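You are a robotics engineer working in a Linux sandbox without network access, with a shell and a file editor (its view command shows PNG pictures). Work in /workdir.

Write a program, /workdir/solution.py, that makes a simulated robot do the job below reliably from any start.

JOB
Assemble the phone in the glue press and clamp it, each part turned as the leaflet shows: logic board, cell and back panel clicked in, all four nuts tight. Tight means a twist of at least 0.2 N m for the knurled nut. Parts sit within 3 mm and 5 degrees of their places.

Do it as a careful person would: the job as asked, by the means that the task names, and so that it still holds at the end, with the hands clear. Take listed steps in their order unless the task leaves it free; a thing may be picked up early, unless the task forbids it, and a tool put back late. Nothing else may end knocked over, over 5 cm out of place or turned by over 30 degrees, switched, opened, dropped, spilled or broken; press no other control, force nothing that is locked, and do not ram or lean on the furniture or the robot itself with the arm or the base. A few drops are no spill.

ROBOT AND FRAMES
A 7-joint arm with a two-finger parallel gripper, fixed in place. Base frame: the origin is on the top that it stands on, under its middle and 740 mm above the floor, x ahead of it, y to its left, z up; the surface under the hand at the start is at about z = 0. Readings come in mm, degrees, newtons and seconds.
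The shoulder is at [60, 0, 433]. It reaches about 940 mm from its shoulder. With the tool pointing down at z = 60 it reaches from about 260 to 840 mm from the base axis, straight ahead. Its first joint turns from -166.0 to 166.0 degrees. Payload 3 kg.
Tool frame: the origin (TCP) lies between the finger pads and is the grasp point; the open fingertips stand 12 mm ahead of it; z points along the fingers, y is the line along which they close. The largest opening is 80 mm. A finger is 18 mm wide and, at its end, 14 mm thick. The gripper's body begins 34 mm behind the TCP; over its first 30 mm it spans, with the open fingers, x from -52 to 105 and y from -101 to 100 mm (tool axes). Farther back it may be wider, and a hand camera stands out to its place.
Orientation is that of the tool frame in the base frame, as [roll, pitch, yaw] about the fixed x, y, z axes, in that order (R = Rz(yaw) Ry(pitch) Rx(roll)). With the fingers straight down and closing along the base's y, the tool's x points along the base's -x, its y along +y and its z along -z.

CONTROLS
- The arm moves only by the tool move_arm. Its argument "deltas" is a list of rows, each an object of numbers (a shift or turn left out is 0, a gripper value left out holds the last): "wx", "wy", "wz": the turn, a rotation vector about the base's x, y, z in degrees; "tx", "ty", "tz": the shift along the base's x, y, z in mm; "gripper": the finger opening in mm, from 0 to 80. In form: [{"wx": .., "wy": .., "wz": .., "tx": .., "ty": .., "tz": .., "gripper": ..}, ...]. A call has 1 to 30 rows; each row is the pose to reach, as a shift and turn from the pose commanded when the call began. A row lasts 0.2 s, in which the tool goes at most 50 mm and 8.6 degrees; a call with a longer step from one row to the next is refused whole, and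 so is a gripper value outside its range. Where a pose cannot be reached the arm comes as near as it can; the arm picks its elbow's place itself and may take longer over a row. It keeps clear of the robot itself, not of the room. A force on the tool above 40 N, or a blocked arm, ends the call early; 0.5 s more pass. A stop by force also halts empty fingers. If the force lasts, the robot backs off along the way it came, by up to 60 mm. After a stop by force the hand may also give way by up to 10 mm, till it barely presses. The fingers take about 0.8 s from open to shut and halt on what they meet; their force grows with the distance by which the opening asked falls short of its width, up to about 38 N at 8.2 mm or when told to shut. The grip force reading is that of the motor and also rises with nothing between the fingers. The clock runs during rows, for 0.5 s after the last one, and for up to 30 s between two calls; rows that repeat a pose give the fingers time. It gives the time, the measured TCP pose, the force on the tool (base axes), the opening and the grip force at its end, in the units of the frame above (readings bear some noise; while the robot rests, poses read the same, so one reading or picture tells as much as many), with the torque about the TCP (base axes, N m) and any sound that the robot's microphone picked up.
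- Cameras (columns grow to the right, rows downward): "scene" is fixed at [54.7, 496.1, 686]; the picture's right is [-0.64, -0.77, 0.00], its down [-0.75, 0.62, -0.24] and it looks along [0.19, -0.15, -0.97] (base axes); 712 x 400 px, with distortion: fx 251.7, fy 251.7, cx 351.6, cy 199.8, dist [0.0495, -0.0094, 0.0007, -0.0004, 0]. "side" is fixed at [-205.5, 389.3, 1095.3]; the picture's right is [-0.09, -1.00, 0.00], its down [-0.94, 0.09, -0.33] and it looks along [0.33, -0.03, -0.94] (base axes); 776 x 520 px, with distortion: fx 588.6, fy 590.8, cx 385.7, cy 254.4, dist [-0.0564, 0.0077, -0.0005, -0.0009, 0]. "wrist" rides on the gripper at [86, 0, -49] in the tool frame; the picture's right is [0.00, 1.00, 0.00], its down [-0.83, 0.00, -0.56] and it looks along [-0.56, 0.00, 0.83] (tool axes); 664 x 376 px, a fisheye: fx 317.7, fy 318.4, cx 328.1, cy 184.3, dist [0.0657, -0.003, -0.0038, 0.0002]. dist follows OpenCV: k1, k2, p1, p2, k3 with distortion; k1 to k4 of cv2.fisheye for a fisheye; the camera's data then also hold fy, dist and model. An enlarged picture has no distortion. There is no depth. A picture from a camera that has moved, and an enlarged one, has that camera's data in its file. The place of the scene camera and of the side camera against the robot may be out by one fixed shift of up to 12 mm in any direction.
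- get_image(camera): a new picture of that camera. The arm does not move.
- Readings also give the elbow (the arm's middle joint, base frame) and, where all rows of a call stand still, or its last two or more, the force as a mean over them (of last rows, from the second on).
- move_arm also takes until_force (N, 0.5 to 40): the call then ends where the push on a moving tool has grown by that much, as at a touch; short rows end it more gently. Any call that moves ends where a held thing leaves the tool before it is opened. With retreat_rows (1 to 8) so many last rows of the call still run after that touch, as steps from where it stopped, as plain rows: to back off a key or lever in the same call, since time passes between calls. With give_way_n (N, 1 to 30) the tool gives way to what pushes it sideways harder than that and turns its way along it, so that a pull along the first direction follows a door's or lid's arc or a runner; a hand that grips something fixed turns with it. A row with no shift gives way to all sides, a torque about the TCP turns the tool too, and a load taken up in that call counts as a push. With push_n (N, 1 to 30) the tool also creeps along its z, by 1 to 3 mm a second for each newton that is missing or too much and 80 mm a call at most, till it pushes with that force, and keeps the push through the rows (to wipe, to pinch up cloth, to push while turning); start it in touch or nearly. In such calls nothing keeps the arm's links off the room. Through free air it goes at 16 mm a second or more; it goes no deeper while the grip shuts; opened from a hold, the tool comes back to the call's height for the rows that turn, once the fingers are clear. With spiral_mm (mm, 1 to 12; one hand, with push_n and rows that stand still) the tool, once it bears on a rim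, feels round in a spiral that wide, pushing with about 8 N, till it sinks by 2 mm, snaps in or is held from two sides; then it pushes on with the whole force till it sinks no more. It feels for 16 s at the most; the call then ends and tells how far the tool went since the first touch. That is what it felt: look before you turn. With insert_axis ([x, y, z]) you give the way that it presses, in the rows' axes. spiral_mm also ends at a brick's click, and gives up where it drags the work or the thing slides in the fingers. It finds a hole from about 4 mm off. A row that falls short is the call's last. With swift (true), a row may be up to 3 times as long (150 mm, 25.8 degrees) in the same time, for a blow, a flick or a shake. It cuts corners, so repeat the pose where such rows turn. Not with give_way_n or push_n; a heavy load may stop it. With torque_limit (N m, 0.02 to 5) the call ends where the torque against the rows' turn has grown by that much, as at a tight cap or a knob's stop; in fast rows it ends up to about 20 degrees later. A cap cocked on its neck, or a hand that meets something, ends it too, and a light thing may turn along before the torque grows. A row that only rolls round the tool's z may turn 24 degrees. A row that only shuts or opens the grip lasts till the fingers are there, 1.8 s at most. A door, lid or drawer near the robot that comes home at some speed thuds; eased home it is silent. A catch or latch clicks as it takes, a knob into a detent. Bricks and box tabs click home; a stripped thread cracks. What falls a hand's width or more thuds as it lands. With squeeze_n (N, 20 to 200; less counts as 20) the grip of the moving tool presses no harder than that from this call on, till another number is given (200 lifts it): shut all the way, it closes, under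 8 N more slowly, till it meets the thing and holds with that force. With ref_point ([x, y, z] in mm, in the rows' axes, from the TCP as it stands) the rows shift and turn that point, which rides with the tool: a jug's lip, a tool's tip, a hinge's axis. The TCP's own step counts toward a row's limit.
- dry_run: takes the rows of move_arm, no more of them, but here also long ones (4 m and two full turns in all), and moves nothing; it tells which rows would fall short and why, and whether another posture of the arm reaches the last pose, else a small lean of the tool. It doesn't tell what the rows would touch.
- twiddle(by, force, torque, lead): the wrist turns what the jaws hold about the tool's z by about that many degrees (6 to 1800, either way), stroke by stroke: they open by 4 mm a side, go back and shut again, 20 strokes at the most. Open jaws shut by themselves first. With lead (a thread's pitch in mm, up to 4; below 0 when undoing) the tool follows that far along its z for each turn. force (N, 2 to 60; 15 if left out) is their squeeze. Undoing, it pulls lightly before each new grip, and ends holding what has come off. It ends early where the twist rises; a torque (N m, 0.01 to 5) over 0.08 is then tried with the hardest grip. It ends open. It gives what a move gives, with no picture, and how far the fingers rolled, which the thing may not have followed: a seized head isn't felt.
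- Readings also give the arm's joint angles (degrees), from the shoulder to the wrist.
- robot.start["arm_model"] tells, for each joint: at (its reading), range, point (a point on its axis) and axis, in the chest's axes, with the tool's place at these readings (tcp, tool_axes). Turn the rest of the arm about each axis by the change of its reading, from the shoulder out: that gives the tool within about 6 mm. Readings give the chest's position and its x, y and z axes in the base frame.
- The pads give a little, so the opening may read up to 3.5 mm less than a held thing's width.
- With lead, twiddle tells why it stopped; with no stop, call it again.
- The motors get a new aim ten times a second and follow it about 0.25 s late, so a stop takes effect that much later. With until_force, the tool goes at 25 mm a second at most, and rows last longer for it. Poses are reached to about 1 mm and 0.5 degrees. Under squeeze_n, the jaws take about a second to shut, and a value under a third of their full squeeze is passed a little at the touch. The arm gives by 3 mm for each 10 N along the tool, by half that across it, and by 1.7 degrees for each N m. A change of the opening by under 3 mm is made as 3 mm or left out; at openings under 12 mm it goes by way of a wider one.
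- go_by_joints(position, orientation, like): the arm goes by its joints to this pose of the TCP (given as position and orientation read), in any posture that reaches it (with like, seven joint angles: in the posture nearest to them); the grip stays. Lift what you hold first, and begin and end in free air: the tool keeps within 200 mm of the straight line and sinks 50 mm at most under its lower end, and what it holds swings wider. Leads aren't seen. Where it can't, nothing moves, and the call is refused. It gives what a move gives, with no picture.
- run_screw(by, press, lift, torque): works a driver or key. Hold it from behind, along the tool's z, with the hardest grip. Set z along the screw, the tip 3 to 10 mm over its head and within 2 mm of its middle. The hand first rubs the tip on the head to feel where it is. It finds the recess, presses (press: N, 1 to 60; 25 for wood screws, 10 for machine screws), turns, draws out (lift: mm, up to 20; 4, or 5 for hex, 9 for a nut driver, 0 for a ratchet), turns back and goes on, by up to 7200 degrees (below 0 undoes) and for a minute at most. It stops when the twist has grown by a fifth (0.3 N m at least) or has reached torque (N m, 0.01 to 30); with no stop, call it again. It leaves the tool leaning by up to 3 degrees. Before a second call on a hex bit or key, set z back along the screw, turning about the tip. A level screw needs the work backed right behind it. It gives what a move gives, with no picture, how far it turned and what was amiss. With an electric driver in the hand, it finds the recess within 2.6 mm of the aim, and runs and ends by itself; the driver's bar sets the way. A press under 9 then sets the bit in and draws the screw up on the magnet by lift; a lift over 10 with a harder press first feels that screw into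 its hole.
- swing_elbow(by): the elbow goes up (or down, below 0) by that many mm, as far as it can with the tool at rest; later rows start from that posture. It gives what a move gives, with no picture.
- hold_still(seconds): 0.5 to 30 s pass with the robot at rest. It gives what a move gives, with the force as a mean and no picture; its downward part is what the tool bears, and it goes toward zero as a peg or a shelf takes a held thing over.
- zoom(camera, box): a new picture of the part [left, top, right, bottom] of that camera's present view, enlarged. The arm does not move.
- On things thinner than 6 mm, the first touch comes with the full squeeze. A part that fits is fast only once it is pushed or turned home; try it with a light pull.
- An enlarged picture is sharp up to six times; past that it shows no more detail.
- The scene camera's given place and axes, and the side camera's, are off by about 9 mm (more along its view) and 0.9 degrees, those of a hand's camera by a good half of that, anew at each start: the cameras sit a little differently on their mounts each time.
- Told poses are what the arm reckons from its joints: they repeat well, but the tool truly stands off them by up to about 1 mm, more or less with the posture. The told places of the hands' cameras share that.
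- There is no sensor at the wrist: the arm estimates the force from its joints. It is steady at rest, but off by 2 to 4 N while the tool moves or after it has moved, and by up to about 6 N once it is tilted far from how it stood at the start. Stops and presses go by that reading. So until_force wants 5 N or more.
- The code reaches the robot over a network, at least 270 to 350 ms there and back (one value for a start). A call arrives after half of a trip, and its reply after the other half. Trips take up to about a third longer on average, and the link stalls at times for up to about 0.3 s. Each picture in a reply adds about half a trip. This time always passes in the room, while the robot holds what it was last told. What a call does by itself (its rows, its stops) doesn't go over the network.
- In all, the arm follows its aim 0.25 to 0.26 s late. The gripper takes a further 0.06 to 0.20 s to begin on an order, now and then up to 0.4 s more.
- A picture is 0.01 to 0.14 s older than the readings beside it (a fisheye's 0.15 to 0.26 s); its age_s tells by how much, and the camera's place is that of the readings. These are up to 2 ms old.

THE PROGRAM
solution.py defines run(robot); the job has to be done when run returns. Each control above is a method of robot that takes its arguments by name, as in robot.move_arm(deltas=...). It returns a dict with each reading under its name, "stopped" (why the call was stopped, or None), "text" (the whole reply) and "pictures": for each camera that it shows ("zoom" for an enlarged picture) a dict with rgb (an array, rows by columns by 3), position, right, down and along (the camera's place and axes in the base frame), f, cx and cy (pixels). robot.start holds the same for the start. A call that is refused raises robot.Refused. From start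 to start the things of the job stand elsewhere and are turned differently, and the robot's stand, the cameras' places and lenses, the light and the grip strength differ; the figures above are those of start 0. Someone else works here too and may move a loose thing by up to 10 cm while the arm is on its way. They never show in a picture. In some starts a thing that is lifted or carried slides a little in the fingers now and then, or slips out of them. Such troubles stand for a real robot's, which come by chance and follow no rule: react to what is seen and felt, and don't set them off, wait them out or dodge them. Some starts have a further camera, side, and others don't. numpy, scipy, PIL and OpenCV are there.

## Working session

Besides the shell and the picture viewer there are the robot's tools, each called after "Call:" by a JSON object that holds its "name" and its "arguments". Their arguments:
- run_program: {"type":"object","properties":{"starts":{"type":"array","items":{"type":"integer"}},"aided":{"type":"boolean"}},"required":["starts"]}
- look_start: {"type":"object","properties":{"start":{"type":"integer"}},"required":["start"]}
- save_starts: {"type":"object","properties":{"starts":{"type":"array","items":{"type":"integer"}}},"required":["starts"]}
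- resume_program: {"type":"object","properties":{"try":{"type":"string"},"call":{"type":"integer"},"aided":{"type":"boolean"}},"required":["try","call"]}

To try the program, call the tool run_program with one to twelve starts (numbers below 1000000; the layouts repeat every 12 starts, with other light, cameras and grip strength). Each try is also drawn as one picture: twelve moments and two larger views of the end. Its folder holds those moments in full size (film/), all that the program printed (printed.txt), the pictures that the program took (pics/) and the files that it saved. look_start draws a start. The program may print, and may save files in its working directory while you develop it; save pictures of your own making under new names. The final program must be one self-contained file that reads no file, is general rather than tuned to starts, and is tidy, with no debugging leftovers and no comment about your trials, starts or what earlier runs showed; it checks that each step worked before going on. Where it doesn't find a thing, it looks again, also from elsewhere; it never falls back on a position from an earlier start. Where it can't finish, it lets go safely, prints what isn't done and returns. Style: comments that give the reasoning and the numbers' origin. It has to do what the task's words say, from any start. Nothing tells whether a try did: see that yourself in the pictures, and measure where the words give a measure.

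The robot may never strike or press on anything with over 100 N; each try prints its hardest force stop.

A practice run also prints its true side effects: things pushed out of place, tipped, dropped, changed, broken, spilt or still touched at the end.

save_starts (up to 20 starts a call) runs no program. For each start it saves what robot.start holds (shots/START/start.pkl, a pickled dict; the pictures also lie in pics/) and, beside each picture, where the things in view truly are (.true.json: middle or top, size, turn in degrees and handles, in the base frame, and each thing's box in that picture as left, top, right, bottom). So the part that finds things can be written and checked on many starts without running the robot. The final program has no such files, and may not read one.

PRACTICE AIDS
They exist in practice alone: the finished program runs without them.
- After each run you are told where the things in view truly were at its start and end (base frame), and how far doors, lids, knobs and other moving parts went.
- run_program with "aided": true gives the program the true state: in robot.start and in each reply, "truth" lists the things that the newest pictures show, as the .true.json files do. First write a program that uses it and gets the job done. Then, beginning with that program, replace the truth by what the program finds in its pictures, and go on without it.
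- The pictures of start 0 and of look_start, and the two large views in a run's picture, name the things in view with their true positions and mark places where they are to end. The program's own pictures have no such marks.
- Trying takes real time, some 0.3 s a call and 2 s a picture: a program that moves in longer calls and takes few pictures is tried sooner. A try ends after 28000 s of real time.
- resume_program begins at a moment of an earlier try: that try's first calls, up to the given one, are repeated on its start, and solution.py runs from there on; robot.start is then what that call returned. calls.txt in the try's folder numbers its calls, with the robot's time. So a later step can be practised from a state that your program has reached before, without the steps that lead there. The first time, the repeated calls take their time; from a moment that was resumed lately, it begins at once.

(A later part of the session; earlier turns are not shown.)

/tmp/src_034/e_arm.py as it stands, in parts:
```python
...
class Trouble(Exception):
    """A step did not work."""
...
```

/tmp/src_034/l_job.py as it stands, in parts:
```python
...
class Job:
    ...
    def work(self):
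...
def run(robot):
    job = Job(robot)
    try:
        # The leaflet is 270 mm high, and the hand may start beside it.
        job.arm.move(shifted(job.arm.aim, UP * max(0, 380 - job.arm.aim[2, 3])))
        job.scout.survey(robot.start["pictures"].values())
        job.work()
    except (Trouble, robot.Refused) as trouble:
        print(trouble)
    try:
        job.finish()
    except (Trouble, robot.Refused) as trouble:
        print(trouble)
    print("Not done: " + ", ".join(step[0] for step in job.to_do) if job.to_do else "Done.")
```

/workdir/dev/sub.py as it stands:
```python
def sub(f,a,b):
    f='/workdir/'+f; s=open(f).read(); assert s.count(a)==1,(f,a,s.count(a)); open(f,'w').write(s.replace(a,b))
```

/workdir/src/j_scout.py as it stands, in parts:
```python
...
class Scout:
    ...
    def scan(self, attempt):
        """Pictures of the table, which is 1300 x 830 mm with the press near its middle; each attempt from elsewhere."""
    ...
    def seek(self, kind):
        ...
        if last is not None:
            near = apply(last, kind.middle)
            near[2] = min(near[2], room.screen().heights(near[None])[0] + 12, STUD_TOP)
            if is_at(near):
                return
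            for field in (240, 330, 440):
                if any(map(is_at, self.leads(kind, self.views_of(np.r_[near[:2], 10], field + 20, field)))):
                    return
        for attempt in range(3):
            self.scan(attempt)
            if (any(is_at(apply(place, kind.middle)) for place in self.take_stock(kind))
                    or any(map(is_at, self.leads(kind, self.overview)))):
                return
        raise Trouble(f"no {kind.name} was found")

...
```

```bash
cd /workdir && cat src/e_arm.py src/h_pilot.py; grep -n "seek\|Trouble" src/*.py; ls runs | tail -15
```

```text
# ----------------------------------------------------------------------------
# The arm: its geometry, and the calls that move it.
# ----------------------------------------------------------------------------

TIP = 12.0      # the fingertips stand this far ahead of the TCP
MOUNT = np.array([[0, -0.8269, -0.5624, 86], [1, 0, 0, 0], [0, -0.5624, 0.8269, -48.6], [0, 0, 0, 1]])


def hand(at, yaw, pitch=0.0, roll=0.0):
    """A tool pose with the fingers down and the camera's side toward yaw; pitch swings the fingers that way."""
    return pose(*at, yaw) @ np.diag([1.0, -1, -1, 1]) @ twist(turn=(0, pitch, 0)) @ twist(turn=(roll, 0, 0))


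def jaw_middle(gap):
    """The jaws' middle wanders along the tool's y as they open, as pictures of the fingers show."""
    return -0.018 * gap


def between(a, b, share):
    m = twist(turn=turn_between(a, b) * share) @ a
    m[:3, 3] = a[:3, 3] + (b[:3, 3] - a[:3, 3]) * share
    return m


def finger_screen(gap):
    """The fingers in the tool frame, a little oversize, as something that hides."""
    s = Shape()
    for i in (1, -1):
        for thick, z0, z1 in ((15.5, -7, 12.5), (27, -34, -7)):
            s.prism(rect(19.5, thick + 1, 0, jaw_middle(gap) + i * (gap / 2 + thick / 2 - 0.5)), z0, z1, "")
    return s


class Trouble(Exception):
    """A step did not work."""


class Arm:
    def __init__(self, robot):
        self.robot = robot
        self.fix = np.eye(4)            # of the wrist camera on its mount
        self.lens = View(robot.start["pictures"]["wrist"])
        self.snaps = 0                  # clicks heard so far
        self.note(robot.start)
        self.aim = self.tcp             # the pose last commanded: rows count from it

    def note(self, reply):
        self.reply = reply
        self.tcp = np.eye(4)
        self.tcp[:3, :3] = Rotation.from_euler("xyz", reply["orientation"], degrees=True).as_matrix()
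        self.tcp[:3, 3] = reply["position"]
        self.joints = np.array(reply["joint angles"], float)
        self.gap = reply["finger_gap"]
        self.snaps += any(line.startswith("heard") and "snap" in line for line in reply["text"].splitlines())
        if "left the tool" in (reply.get("stopped") or ""):
            self.aim = self.tcp
            raise Trouble("it has slipped out of the fingers")
        return reply

    def rows(self, poses):
        return [dict(zip(("tx", "ty", "tz", "wx", "wy", "wz"),
                         np.r_[p[:3, 3] - self.aim[:3, 3], turn_between(self.aim, p)].tolist())) for p in poses]

    def move(self, *goals, step=45.0, turn=8.0, gap=None, rest=1, **options):
        """Go through the poses in straight lines, so many mm and degrees a row. True if the arm got to the last."""
        path = [self.aim]
        for goal in goals:
            last = path[-1]
            n = int(max(norm(goal[:3, 3] - last[:3, 3]) / step, norm(turn_between(last, goal)) / turn)) + 1
            path += [between(last, goal, (k + 1) / n) for k in range(n)]
        path = path[1:] + [path[-1]] * rest
        while path:
            part, path = path[:30], path[30:]
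            rows = [row if gap is None else dict(row, gripper=float(gap)) for row in self.rows(part)]
            reply = self.note(self.robot.move_arm(deltas=rows, **options))
            if reply["stopped"] or "out of reach" in reply["text"]:
                self.aim = self.tcp
                return False
            self.aim = part[-1]
        return True

    def grip(self, gap):
        return self.move(self.aim, gap=gap)

    def feel(self, goal, step, force=7.0):
        """Go toward the goal; True if something is touched first. The force is noisy, so a touch has to repeat."""
        last = None
        for _ in range(6):
            if self.move(goal, step=step, until_force=force):
                return False
            if last is not None and norm(self.tcp[:3, 3] - last) < 0.7:
                break
            last, step = self.tcp[:3, 3], min(step, 1.5)
        return True

    def settle(self, goal, back, within):
        """Come to the goal more exactly than one move does; True if something is touched first.

        The joints stick, so each new try, aimed off by what the last one missed, starts from 3 mm back.
        """
        aim = goal
        for tries in range(5):
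            if tries:
                self.move(shifted(aim, 3 * unit(back)), rest=0)
            if self.feel(aim, 2):
                return True
            miss = self.tcp[:3, 3] - goal[:3, 3]
            if norm(miss) < within:
                break
            aim = shifted(aim, -0.8 * miss)
        return False

    def go_by_joints(self, goal, like):
        try:
            self.note(self.robot.go_by_joints(
                position=goal[:3, 3].tolist(), like=np.asarray(like, float).tolist(),
                orientation=Rotation.from_matrix(goal[:3, :3]).as_euler("xyz", degrees=True).tolist()))
        except self.robot.Refused:
            return False
        there = not self.reply["stopped"] and norm(self.tcp[:3, 3] - goal[:3, 3]) < 3
        self.aim = goal if there else self.tcp
        return there

    def look(self, point, field):
        """An enlarged picture from the wrist camera that takes in `field` mm round the point."""
        self.lens.camera = self.tcp @ MOUNT @ self.fix
        half = np.clip(field / 2 * self.lens.scale(point), self.lens.size[0] / 12, 200)    # sharp up to six times
        middle = np.clip(self.lens.project(np.asarray(point, float)), (half, 20), self.lens.size - (half, 20))
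        box = np.r_[middle - (half, 20), middle + (half, 20)]
        picture = self.robot.zoom(camera="wrist", box=[int(b) for b in box])["pictures"]["zoom"]
        return View(picture, self.fix, Shape().add(finger_screen(self.gap), self.tcp, False))
# ----------------------------------------------------------------------------
# Getting about: routes through the joints' space, and places to look from.
# ----------------------------------------------------------------------------


class Pilot:
    def __init__(self, arm, room):
        self.arm, self.room, self.chain = arm, room, room.chain
        self.dice = np.random.default_rng(0)
        self.held = None        # the thing in the fingers
        self.hold = None        # its pose in the tool frame

    @property
    def load(self):
        return apply(self.hold, self.held.kind.skin) if self.held else None

    def look(self, point, field):
        """A picture in which the held thing counts as hiding what is behind it."""
        view = self.arm.look(point, field)
        if self.held:
            view.hand.add(self.held.kind.solid, self.arm.tcp @ self.hold, False)
        return view

    def ranked(self, tools, costs, seeds=None):
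        """The numbers and postures of the poses that the arm reaches, the cheapest first."""
        joints, there = self.chain.solve(tools, seeds)
        costs = costs + self.chain.strain(joints) + np.abs(joints - self.arm.joints).max(1) / 150
        return [(k, joints[k]) for k in np.argsort(costs) if there[k]]

    def waypoints(self, start, end):
        """Postures along the way from one to another, but lifted and drawn in or out."""
        seeds = np.linspace(start, end, 5)
        along = self.chain.forward(seeds)[0]
        tools, height = [], along[[0, -1], 2, 3].max()
        for tool in along:
            out = np.r_[tool[:2, 3] - self.chain.shoulder[:2], 0]
            tools += [shifted(tool, unit(out) * (r - norm(out)) + UP * (height + lift - tool[2, 3]))
                      for r in (norm(out), 0.8 * norm(out), 320, 420) for lift in (10, 60, 130, 220, 320)]
        joints, there = self.chain.solve(tools, np.repeat(seeds, len(tools) // len(seeds), 0))
        return joints[there]

    def route(self, start, end, clear):
        """The postures to stop at on the shortest way whose legs are clear. A leg is checked once it is wanted."""
        if clear(start, end):
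            return [end]
        stops = np.array([start, end] + [q for q in self.waypoints(start, end) if clear(q, q)])
        places = self.chain.forward(stops)[0][:, :3, 3]
        lengths = np.linalg.norm(places[:, None] - places, axis=2) + np.abs(stops[:, None] - stops).max(2) + 100
        checked = set()
        while True:
            left, onward = dijkstra(lengths, indices=1, return_predecessors=True)
            if np.isinf(left[0]):
                return []
            path = [0]
            while path[-1] != 1:
                a, b = path[-1], onward[path[-1]]
                if (a, b) not in checked and not clear(stops[a], stops[b]):
                    lengths[a, b] = lengths[b, a] = np.inf
                    break
                checked.add((a, b))
                path.append(b)
            else:
                return list(stops[path[1:]])

    def travel(self, goal, joints):
        """Go to the pose, in that posture, round all that is known to be in the way."""
        arm, obstacles, load, refused = self.arm, self.room.obstacles(self.held), self.load, []

        def clear(a, b):
            share = np.linspace(0, 1, int(np.abs(b - a).max() / 2) + 1 + (a is not b))[:, None]
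            postures = a + (b - a) * share
            tools = self.chain.forward(postures)[0]
            path = tools[:, :3, 3]
            # go_by_joints refuses to stray by 200 mm or to sink by 50. Low down, a moved thing may stand anywhere.
            stray = np.linalg.norm(path - path[0] - (path[-1] - path[0]) * share, axis=1).max()
            lower_end = min(path[0, 2], path[-1, 2])
            return (stray < 170 and path[:, 2].min() > max(lower_end - 40, min(lower_end, 90) - 6)
                    and not any(np.allclose(np.r_[a, b], leg, atol=1) for leg in refused)
                    and all(self.room.is_free(obstacles, tools[k], arm.gap, postures[k], spare, load)
                            for k in self.dice.permutation(len(tools))))

        for _ in range(5):
            for most in (9, 4):
                spare = min(min(self.room.slacks(obstacles, t, arm.gap, q, load, most))
                            for t, q in ((arm.tcp, arm.joints), (goal, joints))) - 1.5
                if route := self.route(arm.joints, joints, clear):
                    break
            for stop in route:
                leg = np.r_[arm.joints, stop]
                if not arm.go_by_joints(goal if stop is route[-1] else self.chain.forward(stop[None])[0][0], stop):
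                    if arm.reply["stopped"]:
                        raise Trouble("stopped on the way: " + arm.reply["stopped"])
                    refused.append(leg)
                    break
            else:
                return bool(route)
        return False

    def go_to_view(self, point, tools, costs, seeds=None, spare=12):
        """Travel to the cheapest of the poses that is free and has the point in sight."""
        walls, obstacles, load, tries = self.room.walls(), self.room.obstacles(self.held), self.load, 0
        for k, joints in self.ranked(tools, costs, seeds):
            hidden = walls.distance(point[None])[0] > 1 and walls.hides(point[None], (tools[k] @ MOUNT)[:3, 3])[0]
            if not hidden and self.room.is_free(obstacles, tools[k], self.arm.gap, joints, spare, load):
                tries += 1
                if self.travel(tools[k], joints):
                    return True
                if tries == 3:
                    break
        return False

    def go_to_see(self, point, distance, slant=0, pitches=(0, 15, 30), cost=lambda tool: 0):
        """Bring the camera to that distance from the point, to look down on it at about that slant."""
        tools, costs = [], []
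        for lean, bearing in [(0, 0)] + [(s, b) for s in (15, 30, 45) for b in range(0, 360, 45)]:
            sight = (pose(yaw=bearing) @ twist(turn=(0, lean, 0)))[:3, 2]
            for turned in (hand((0, 0, 0), yaw, pitch) for yaw in range(0, 360, 30) for pitch in pitches):
                camera = turned @ MOUNT
                right, down, along = -sight @ camera[:3, :3]
                # The fingers come into the picture 17 degrees below its middle.
                if abs(right) < 0.4 and -0.6 < down < 0.1:
                    tools.append(shifted(turned, point + distance * sight - camera[:3, 3]))
                    costs.append(abs(lean - slant) / 10 + 4 * (1 - along) + cost(tools[-1]))
        return self.go_to_view(point, tools, np.array(costs))

    def go_to_peek(self, point, hover, joints):
        """Go near the hover pose, to see the point along another line of sight: two lines give its depth."""
        first = unit((hover @ MOUNT)[:3, 3] - point)
        tools, costs = [], []
        for shift in [(0, 0, 60)] + [apply(pose(yaw=yaw), (out, 0, up)) for yaw in range(0, 360, 30)
                                     for out in (50, 90) for up in (25, 60, 100)]:
            tool = shifted(hover, shift)
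            camera = tool @ MOUNT
            sight = unit(camera[:3, 3] - point)
            right, down, along = -sight @ camera[:3, :3]
            if abs(right) < 0.6 and -0.6 < down < 0.15:
                tools.append(tool)
                costs.append(max(0, 0.5 - norm(sight - first)) * 15 + 4 * (1 - sight[2]) + norm(shift) / 100)
        # A little chance in the choice gets a second look out of a glare.
        return bool(tools) and self.go_to_view(point, tools, costs + self.dice.random(len(costs)) / 2, joints, 6)
src/e_arm.py:34:class Trouble(Exception):
src/e_arm.py:57:            raise Trouble("it has slipped out of the fingers")
src/h_pilot.py:92:                        raise Trouble("stopped on the way: " + arm.reply["stopped"])
src/j_scout.py:25:        raise Trouble("the press was not found")
src/j_scout.py:37:        raise Trouble("the leaflet was not found")
src/j_scout.py:58:            raise Trouble("the wrist camera does not show the press clearly")
src/j_scout.py:118:    def seek(self, kind):
src/j_scout.py:150:        raise Trouble(f"no {kind.name} was found")
src/k_hands.py:29:            raise Trouble("the hand has no room there")
src/k_hands.py:33:            raise Trouble("no free route was found")
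src/k_hands.py:45:            raise Trouble("it is no longer in the fingers")
src/k_hands.py:56:                raise Trouble("it had to be dragged clear")
src/k_hands.py:73:                    raise Trouble("it is not where it was seen")
src/k_hands.py:86:        raise Trouble(why)
src/k_hands.py:196:        raise Trouble("no place was found to put it down")
src/k_hands.py:244:            raise Trouble("it does not lie in its seat")
src/k_hands.py:318:        raise Trouble("it does not go home")
src/k_hands.py:331:            raise Trouble("the hand can't turn that way")
src/k_hands.py:344:            raise Trouble("the fingers met something beside the nut")
src/k_hands.py:347:                raise Trouble("the nut turns without getting tight")
src/l_job.py:24:                    self.scout.seek(kind)
src/l_job.py:33:                raise Trouble("it has to be taken another way")
src/l_job.py:59:                except (Trouble, self.arm.robot.Refused) as trouble:
src/l_job.py:63:                raise Trouble(f"gave up on: {name}")
src/l_job.py:72:        except Trouble:
src/l_job.py:84:    except (Trouble, robot.Refused) as trouble:
src/l_job.py:88:    except (Trouble, robot.Refused) as trouble:
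036_start80
037_start80
038_start80
039_start84
039_start85
039_start86
039_start87
039_start88
039_start89
039_start90
039_start91
039_start92
039_start93
039_start94
039_start95
```

```bash
cd /workdir && grep -c "was found" runs/*/printed.txt | grep -v ":0"; grep -h "no .* was found" runs/*/printed.txt | sort | uniq -c | sort -rn | head; wc -l runs/039_start92/calls.txt runs/034_start7[2-9]/calls.txt; tail -n 2 runs/034_start74/calls.txt | cut -c1-200;  tail -n 2 runs/039_start92/calls.txt | cut -c1-200; nproc; uptime
```

```text
runs/020_start11/printed.txt:11
runs/022_start0/printed.txt:1
runs/022_start5/printed.txt:10
runs/022_start8/printed.txt:11
runs/025_start3/printed.txt:2
runs/025_start4/printed.txt:9
runs/025_start7/printed.txt:9
runs/028_start38/printed.txt:1
runs/034_start75/printed.txt:1
runs/039_start87/printed.txt:1
runs/039_start92/printed.txt:21
     20 nut in its place: no nut was found
     14 sleeve in its place: no free route was found
     11 nut in its place: no free route was found
     10 chassis in its place: no bare spot was found to put it down
      9 port board in its place: no way was found to take it
      9 logic board in its place: no way was found to take it
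      2 no bare spot was found to put it down
      1 nut in its place: no way was found to take it
      1 cell in its place: no way was found to take it
  3363 runs/039_start92/calls.txt
   990 runs/034_start72/calls.txt
  1030 runs/034_start73/calls.txt
  1096 runs/034_start74/calls.txt
  1077 runs/034_start75/calls.txt
  1080 runs/034_start76/calls.txt
   943 runs/034_start77/calls.txt
   974 runs/034_start78/calls.txt
  1182 runs/034_start79/calls.txt
 11735 total
1095 2234.5 s move_arm
1096 2236.4 s move_arm
3362 8145.7 s move_arm
3363 8147.3 s move_arm
2
 21:55:32 up 19:49,  0 users,  load average: 0.19, 0.33, 0.52
```

```bash
cd /workdir && grep -n "slipped\|no nut" runs/039_start92/printed.txt | head -40; sed -n '1,200p' src/f_stray.py
```

```text
3:back panel in its place: it has slipped out of the fingers
6:nut in its place: it has slipped out of the fingers
7:nut in its place: no nut was found
8:nut in its place: no nut was found
9:nut in its place: no nut was found
10:nut in its place: no nut was found
11:nut in its place: no nut was found
13:nut in its place: no nut was found
14:nut in its place: no nut was found
15:nut in its place: no nut was found
16:nut in its place: no nut was found
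17:nut in its place: no nut was found
18:nut in its place: no nut was found
19:nut in its place: no nut was found
20:nut in its place: no nut was found
21:nut in its place: no nut was found
22:nut in its place: no nut was found
23:nut in its place: no nut was found
24:nut in its place: no nut was found
25:nut in its place: no nut was found
26:nut in its place: no nut was found
27:nut in its place: no nut was found
# ----------------------------------------------------------------------------
# Searching for a thing that has fallen or been moved. It may lie any way up, among the others.
# ----------------------------------------------------------------------------


def unexplained(view, known):
    """A mask of the picture without the fingers and without the edges of the known things."""
    mask = np.ones(view.rgb.shape[:2], np.float32)
    points = known.seen(view.eye, 0.5)[0]
    points = points[view.inside(view.project(points))]
    for point, uv in zip(points, np.rint(view.project(points)).astype(int).tolist()):
        cv2.circle(mask, uv, int(0.3 * view.scale(point) + 2), 0, -1)
    for corners in view.hand.corners:
        cv2.fillConvexPoly(mask, cv2.convexHull(np.rint(view.project(corners)).astype(np.int32)), 0)
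    return mask


def grain(kind):
    """The mm to a pixel at which a thing is searched for: it is then some 20 pixels across."""
    return np.sqrt(kind.size[:2].prod()) / 20


def attitudes(kind):
    """Turns for every way a thing can lie, less those that look alike, in sets that span 90 degrees of yaw."""
    tips = [twist(turn=pose(yaw=side)[:3, 0] * tip) for tip in np.arange(0, 180 / len(kind.ups) + 1, 22.5)
            for side in np.arange(0, kind.period or 1, 360 / max(1, 4 * round(4 * np.sin(np.radians(tip)))))]
    steps = round(0.4 * norm(kind.size) / grain(kind))        # its ends move by 2 pixels a step
    yaws = np.array([pose(yaw=90 * k / steps) for k in range(4 * steps)])
    return (yaws @ np.array(tips)[:, None])[..., :3, :3].reshape(-1, steps, 3, 3)


def sketches(kind, turns, middle, eye, step):
    """The thing's edges at each turn: points, directions and weights."""
    e = np.array(kind.shape.edges)
    counts = (np.linalg.norm(e[:, 3:6] - e[:, :3], axis=1) / step).astype(int) + 1
    k = np.repeat(np.arange(len(e)), counts)
    points, along = kind.shape.spots(k, np.concatenate([(np.arange(n) + 0.5) / n for n in counts]))
    to_eye = ((eye - middle) @ turns + kind.middle)[:, None] - points
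    first, second = ((to_eye * e[k, i:i + 3]).sum(-1) > 0 for i in (6, 9))
    weights = (first ^ second) + (first & second) * (1 - e[k, 12]) / 2      # an outline shows more surely
    turns = turns.transpose(0, 2, 1)
    return middle + (points - kind.middle) @ turns, along @ turns, weights


class Matcher:
    """Matches a kind of thing with the part of a picture that lies within `reach` mm of a point."""

    def __init__(self, kind, view, mask, middle, reach):
        self.kind, self.view, self.middle = kind, view, middle
        self.pixel, self.centre = grain(kind) * view.scale(middle), view.project(middle)
        self.size = fft.next_fast_len(int((2.2 * reach + 1.2 * norm(kind.size)) / grain(kind)))
        ticks = (np.arange(self.size) - self.size // 2) * self.pixel
        self.uv = self.centre + np.dstack(np.meshgrid(ticks, ticks))
        tones = sample(view.tones(round(max(0.6, 0.5 * self.pixel), 1)), self.uv)
        # Its outline has its own colour beside it.
        own = cv2.dilate(np.float32(likeness(chroma(np.exp(tones) - 40), kind.under)), np.ones((5, 5), np.uint8))
        free = sample(cv2.blur(mask, (int(self.pixel) + 1,) * 2), self.uv) * view.inside(self.uv)
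        self.spectrum = fft.fft2(edge_field(tones) * free * (0.3 + 0.7 * own))

    def pixels(self, points):
        """Rows and columns, from the middle."""
        return np.moveaxis(np.rint((self.view.project(points) - self.centre) / self.pixel).astype(int), -1, 0)[::-1]

    def scores(self, turns):
        """For each turn, a map of how much edge the thing explains there. An edge under 0.3 counts against it."""
        points, along, weights = sketches(self.kind, turns, self.middle, self.view.eye, 0.7 * grain(self.kind))
        (rows, columns), normals = self.pixels(points), self.view.normals(points, along)[1] @ (1, 1j)
        kernels = np.zeros((len(turns), self.size, self.size), np.complex64)
        for weight in (0.5, 1):         # edges that fall on one pixel count once
            i, j = np.nonzero(weights == weight)
            kernels[i, rows[i, j], columns[i, j]] = weight * normals[i, j] ** 2
        length = np.abs(kernels).sum((1, 2), keepdims=True)
        return fft.ifft2(self.spectrum * fft.fft2(kernels).conj()).real - 0.3 * length


def suspects(kind, view, known, level):
    """Scores and points, at about that level, where a wide picture may show the thing."""
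    middle, extent = view.field()
    matcher = Matcher(kind, view, unexplained(view, known), np.r_[middle, level], 0.42 * extent)
    best = np.zeros((matcher.size,) * 2, np.float32)
    for turns in attitudes(kind):
        best = np.maximum(best, matcher.scores(turns).max(0))
    return [(score, view.meet(matcher.uv[at], level)) for score, at in peaks(best, 14, 8, 8)]


def merit(kind, place, views, masks, screen):
    """How well the pictures bear out a pose by edges that nothing known explains, and by colours. About 1 at best."""
    hiding, step, gain = Shape().add(screen, edges=False).add(kind.shape, place, False), grain(kind) / 3, 0
    for view, mask in zip(views, masks):
        drawn = sketches(kind, place[None, :3, :3], apply(place, kind.middle), view.eye, step)
        points, along, weights = (part[0] for part in drawn)
        weights *= view.shows(points, hiding, 6) * np.linalg.norm(np.cross(along, unit(view.eye - points)), axis=1)
        uv, reach = view.project(points), max(2.5, 0.5 * view.scale(place[:3, 3]))
        found, _, clear = view.find_edges(points, along, reach)
        hits = np.minimum(1, 2 * clear) * np.exp(-(np.linalg.norm(found - uv, axis=1) / (0.7 * reach)) ** 4)
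        # By chance some four in ten find an edge.
        gain += weights @ np.where(sample(mask, uv) > 0.5, hits - 0.4, -0.05) * step / 0.6
    # It can't lie inside another thing, but it may have knocked one a little aside.
    points = apply(place, kind.skin * 0.8 + kind.middle * 0.2)
    sunk = (np.minimum(screen.distance(points), points[:, 2]) < -1).mean()
    outline = 2 * kind.size[:2].sum()
    return gain / len(views) / outline * paint_match(kind, place, views, screen) / (1 + (6 * sunk) ** 2)


def locate(kind, middle, reach, views, screen, known):
    """The pose of a thing whose middle is within reach of a point, from close pictures, and its merit."""
    ticks = np.arange(-reach, reach, grain(kind))
    spots = middle + np.stack(np.meshgrid(ticks, ticks, ticks), -1).reshape(-1, 3)
    spots = spots[(spots[:, 2] > 0) & (np.linalg.norm(spots - middle, axis=1) < reach)]
    masks = [unexplained(view, known) for view in views]
    matchers = [Matcher(kind, view, mask, middle, reach) for view, mask in zip(views, masks)]
    lookups = [(matcher, *(matcher.pixels(spots) + matcher.size // 2) % matcher.size) for matcher in matchers]
    guesses = []
    for turns in attitudes(kind):
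        scores = sum(matcher.scores(turns)[:, rows, columns] for matcher, rows, columns in lookups)
        i, j = np.unravel_index(scores.argmax(), scores.shape)
        place = np.eye(4)
        place[:3, :3], place[:3, 3] = turns[i], spots[j] - turns[i] @ kind.middle
        guesses.append((place, scores[i, j]))

    def weigh(guess):
        place = fit(kind.shape, guess, views, (grain(kind) + 1,) * 3 + (8, 8, 8), screen, 0.85, 2)[0]
        return place, merit(kind, place, views, masks, screen)

    best = surest(weigh(guess) for guess, _ in sorted(guesses, key=lambda guess: -guess[1])[:20])
    # Turned over, its body has the same outline.
    body = kind.shape.boxes[0].mean(0)
    for _ in range(2):
        best = surest([best] + [weigh(best[0] @ twist(body, 180 * axis) @ twist(-body)) for axis in np.eye(3)])
    return best
```

```bash
cd /workdir && grep "was found" runs/034_start75/printed.txt runs/039_start87/printed.txt runs/028_start38/printed.txt runs/022_start0/printed.txt; echo; cut -c1-200 runs/039_start92/printed.txt | head -40; ls runs/039_start92 | head -20; ls runs/039_start92/pics | wc -l
```

```text
runs/034_start75/printed.txt:sleeve in its place: no free route was found
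runs/039_start87/printed.txt:sleeve in its place: no free route was found
runs/028_start38/printed.txt:sleeve in its place: no free route was found
runs/022_start0/printed.txt:nut in its place: no free route was found

chassis in its place: it has to be taken another way
chassis in its place: it has to be taken another way
back panel in its place: it has slipped out of the fingers
sleeve in its place: it has to be taken another way
nut in its place: no free route was found
nut in its place: it has slipped out of the fingers
nut in its place: no nut was found
nut in its place: no nut was found
nut in its place: no nut was found
nut in its place: no nut was found
nut in its place: no nut was found
nut in its place: it is not where it was seen
nut in its place: no nut was found
nut in its place: no nut was found
nut in its place: no nut was found
nut in its place: no nut was found
nut in its place: no nut was found
nut in its place: no nut was found
nut in its place: no nut was found
nut in its place: no nut was found
nut in its place: no nut was found
nut in its place: no nut was found
nut in its place: no nut was found
nut in its place: no nut was found
nut in its place: no nut was found
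nut in its place: no nut was found
nut in its place: no nut was found
gave up on: nut in its place
Not done: nut in its place, nut tight, nut tight, nut tight, nut tight, nut tight, nut tight, nut tight, nut tight
calls.txt
film
film.png
log.txt
pics
printed.txt
solution.py
state113.pkl
state148.pkl
state1536.pkl
state175.pkl
state203.pkl
state237.pkl
state274.pkl
state305.pkl
state352.pkl
state36.pkl
state389.pkl
state417.pkl
state448.pkl
2646
```

```bash
cd /workdir && python3 - <<'E'
exec(open('dev/sub.py').read())
sub('src/e_arm.py','''class Trouble(Exception):
    """A step did not work."""
''','''class Trouble(Exception):
    """A step did not work."""


class Lost(Exception):
    """A thing is nowhere to be seen, so it is no use to try its step again."""
''')
sub('src/j_scout.py','''        for attempt in range(3):
            self.scan(attempt)''','''        for attempt in range(4):
            self.scan(attempt)''')
sub('src/j_scout.py','''raise Trouble(f"no {kind.name} was found")''','''raise Lost(f"no {kind.name} was found")''')
sub('src/l_job.py','''        job.work()
    except (Trouble, robot.Refused) as trouble:''','''        job.work()
    except (Trouble, Lost, robot.Refused) as trouble:''')
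E
python3 dev/build.py && python3 dev/names.py; grep -n "Lost" solution.py; grep -n "hook\|truth\|pickle\|open(" solution.py; sed -n 1,45p solution.py; cp -r src /tmp/src_040
```

```text
undefined set()
odd attrs ['Refused', 'T', '_replace', 'append', 'argmax', 'argmin', 'as_euler', 'as_matrix', 'as_rotvec', 'astype', 'clip', 'conj', 'copy', 'default_rng', 'from_euler', 'from_matrix', 'fun', 'get', 'imag', 'join', 'mean', 'move_arm', 'permutation', 'pop', 'prod', 'random', 'ravel', 'real', 'remove', 'reshape', 'sort', 'splitlines', 'startswith', 'tolist', 'transpose', 'values', 'zoom']
unused []
long [] 2434
622:class Lost(Exception):
1874:        raise Lost(f"no {kind.name} was found")
2427:    except (Trouble, Lost, robot.Refused) as trouble:
"""Assemble the phone in the glue press and clamp it.

The wrist camera finds the press, the leaflet and the parts by fitting drawn shapes to the edges in its pictures.
Each part is taken with a grip that leaves the hand room at both ends, measured again in the fingers, put in its
seat by feel, looked at there, and pressed home if it is one that clicks. Last, the nuts are turned down crosswise
till they resist. A part that slips or is moved is searched for and taken from where and how it then lies.
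"""
from collections import namedtuple
from functools import lru_cache

import cv2
import numpy as np
from scipy import fft
from scipy.optimize import least_squares
from scipy.sparse.csgraph import dijkstra
from scipy.spatial.transform import Rotation

# ----------------------------------------------------------------------------
# Poses are 4 x 4 matrices; lengths are in mm and angles in degrees.
# ----------------------------------------------------------------------------

UP = np.array([0.0, 0.0, 1.0])


def pose(x=0.0, y=0.0, z=0.0, yaw=0.0):
    c, s = np.cos(np.radians(yaw)), np.sin(np.radians(yaw))
    return np.array([[c, -s, 0, x], [s, c, 0, y], [0, 0, 1, z], [0, 0, 0, 1.0]])


def twist(shift=(0, 0, 0), turn=(0, 0, 0)):
    """The pose made of a shift and a rotation vector."""
    m = np.eye(4)
    m[:3, :3] = cv2.Rodrigues(np.radians(np.asarray(turn, float)))[0]
    m[:3, 3] = shift
    return m


def inv(m):
    out = np.eye(4)
    out[:3, :3] = m[:3, :3].T
    out[:3, 3] = -m[:3, :3].T @ m[:3, 3]
    return out


def apply(m, points):
```

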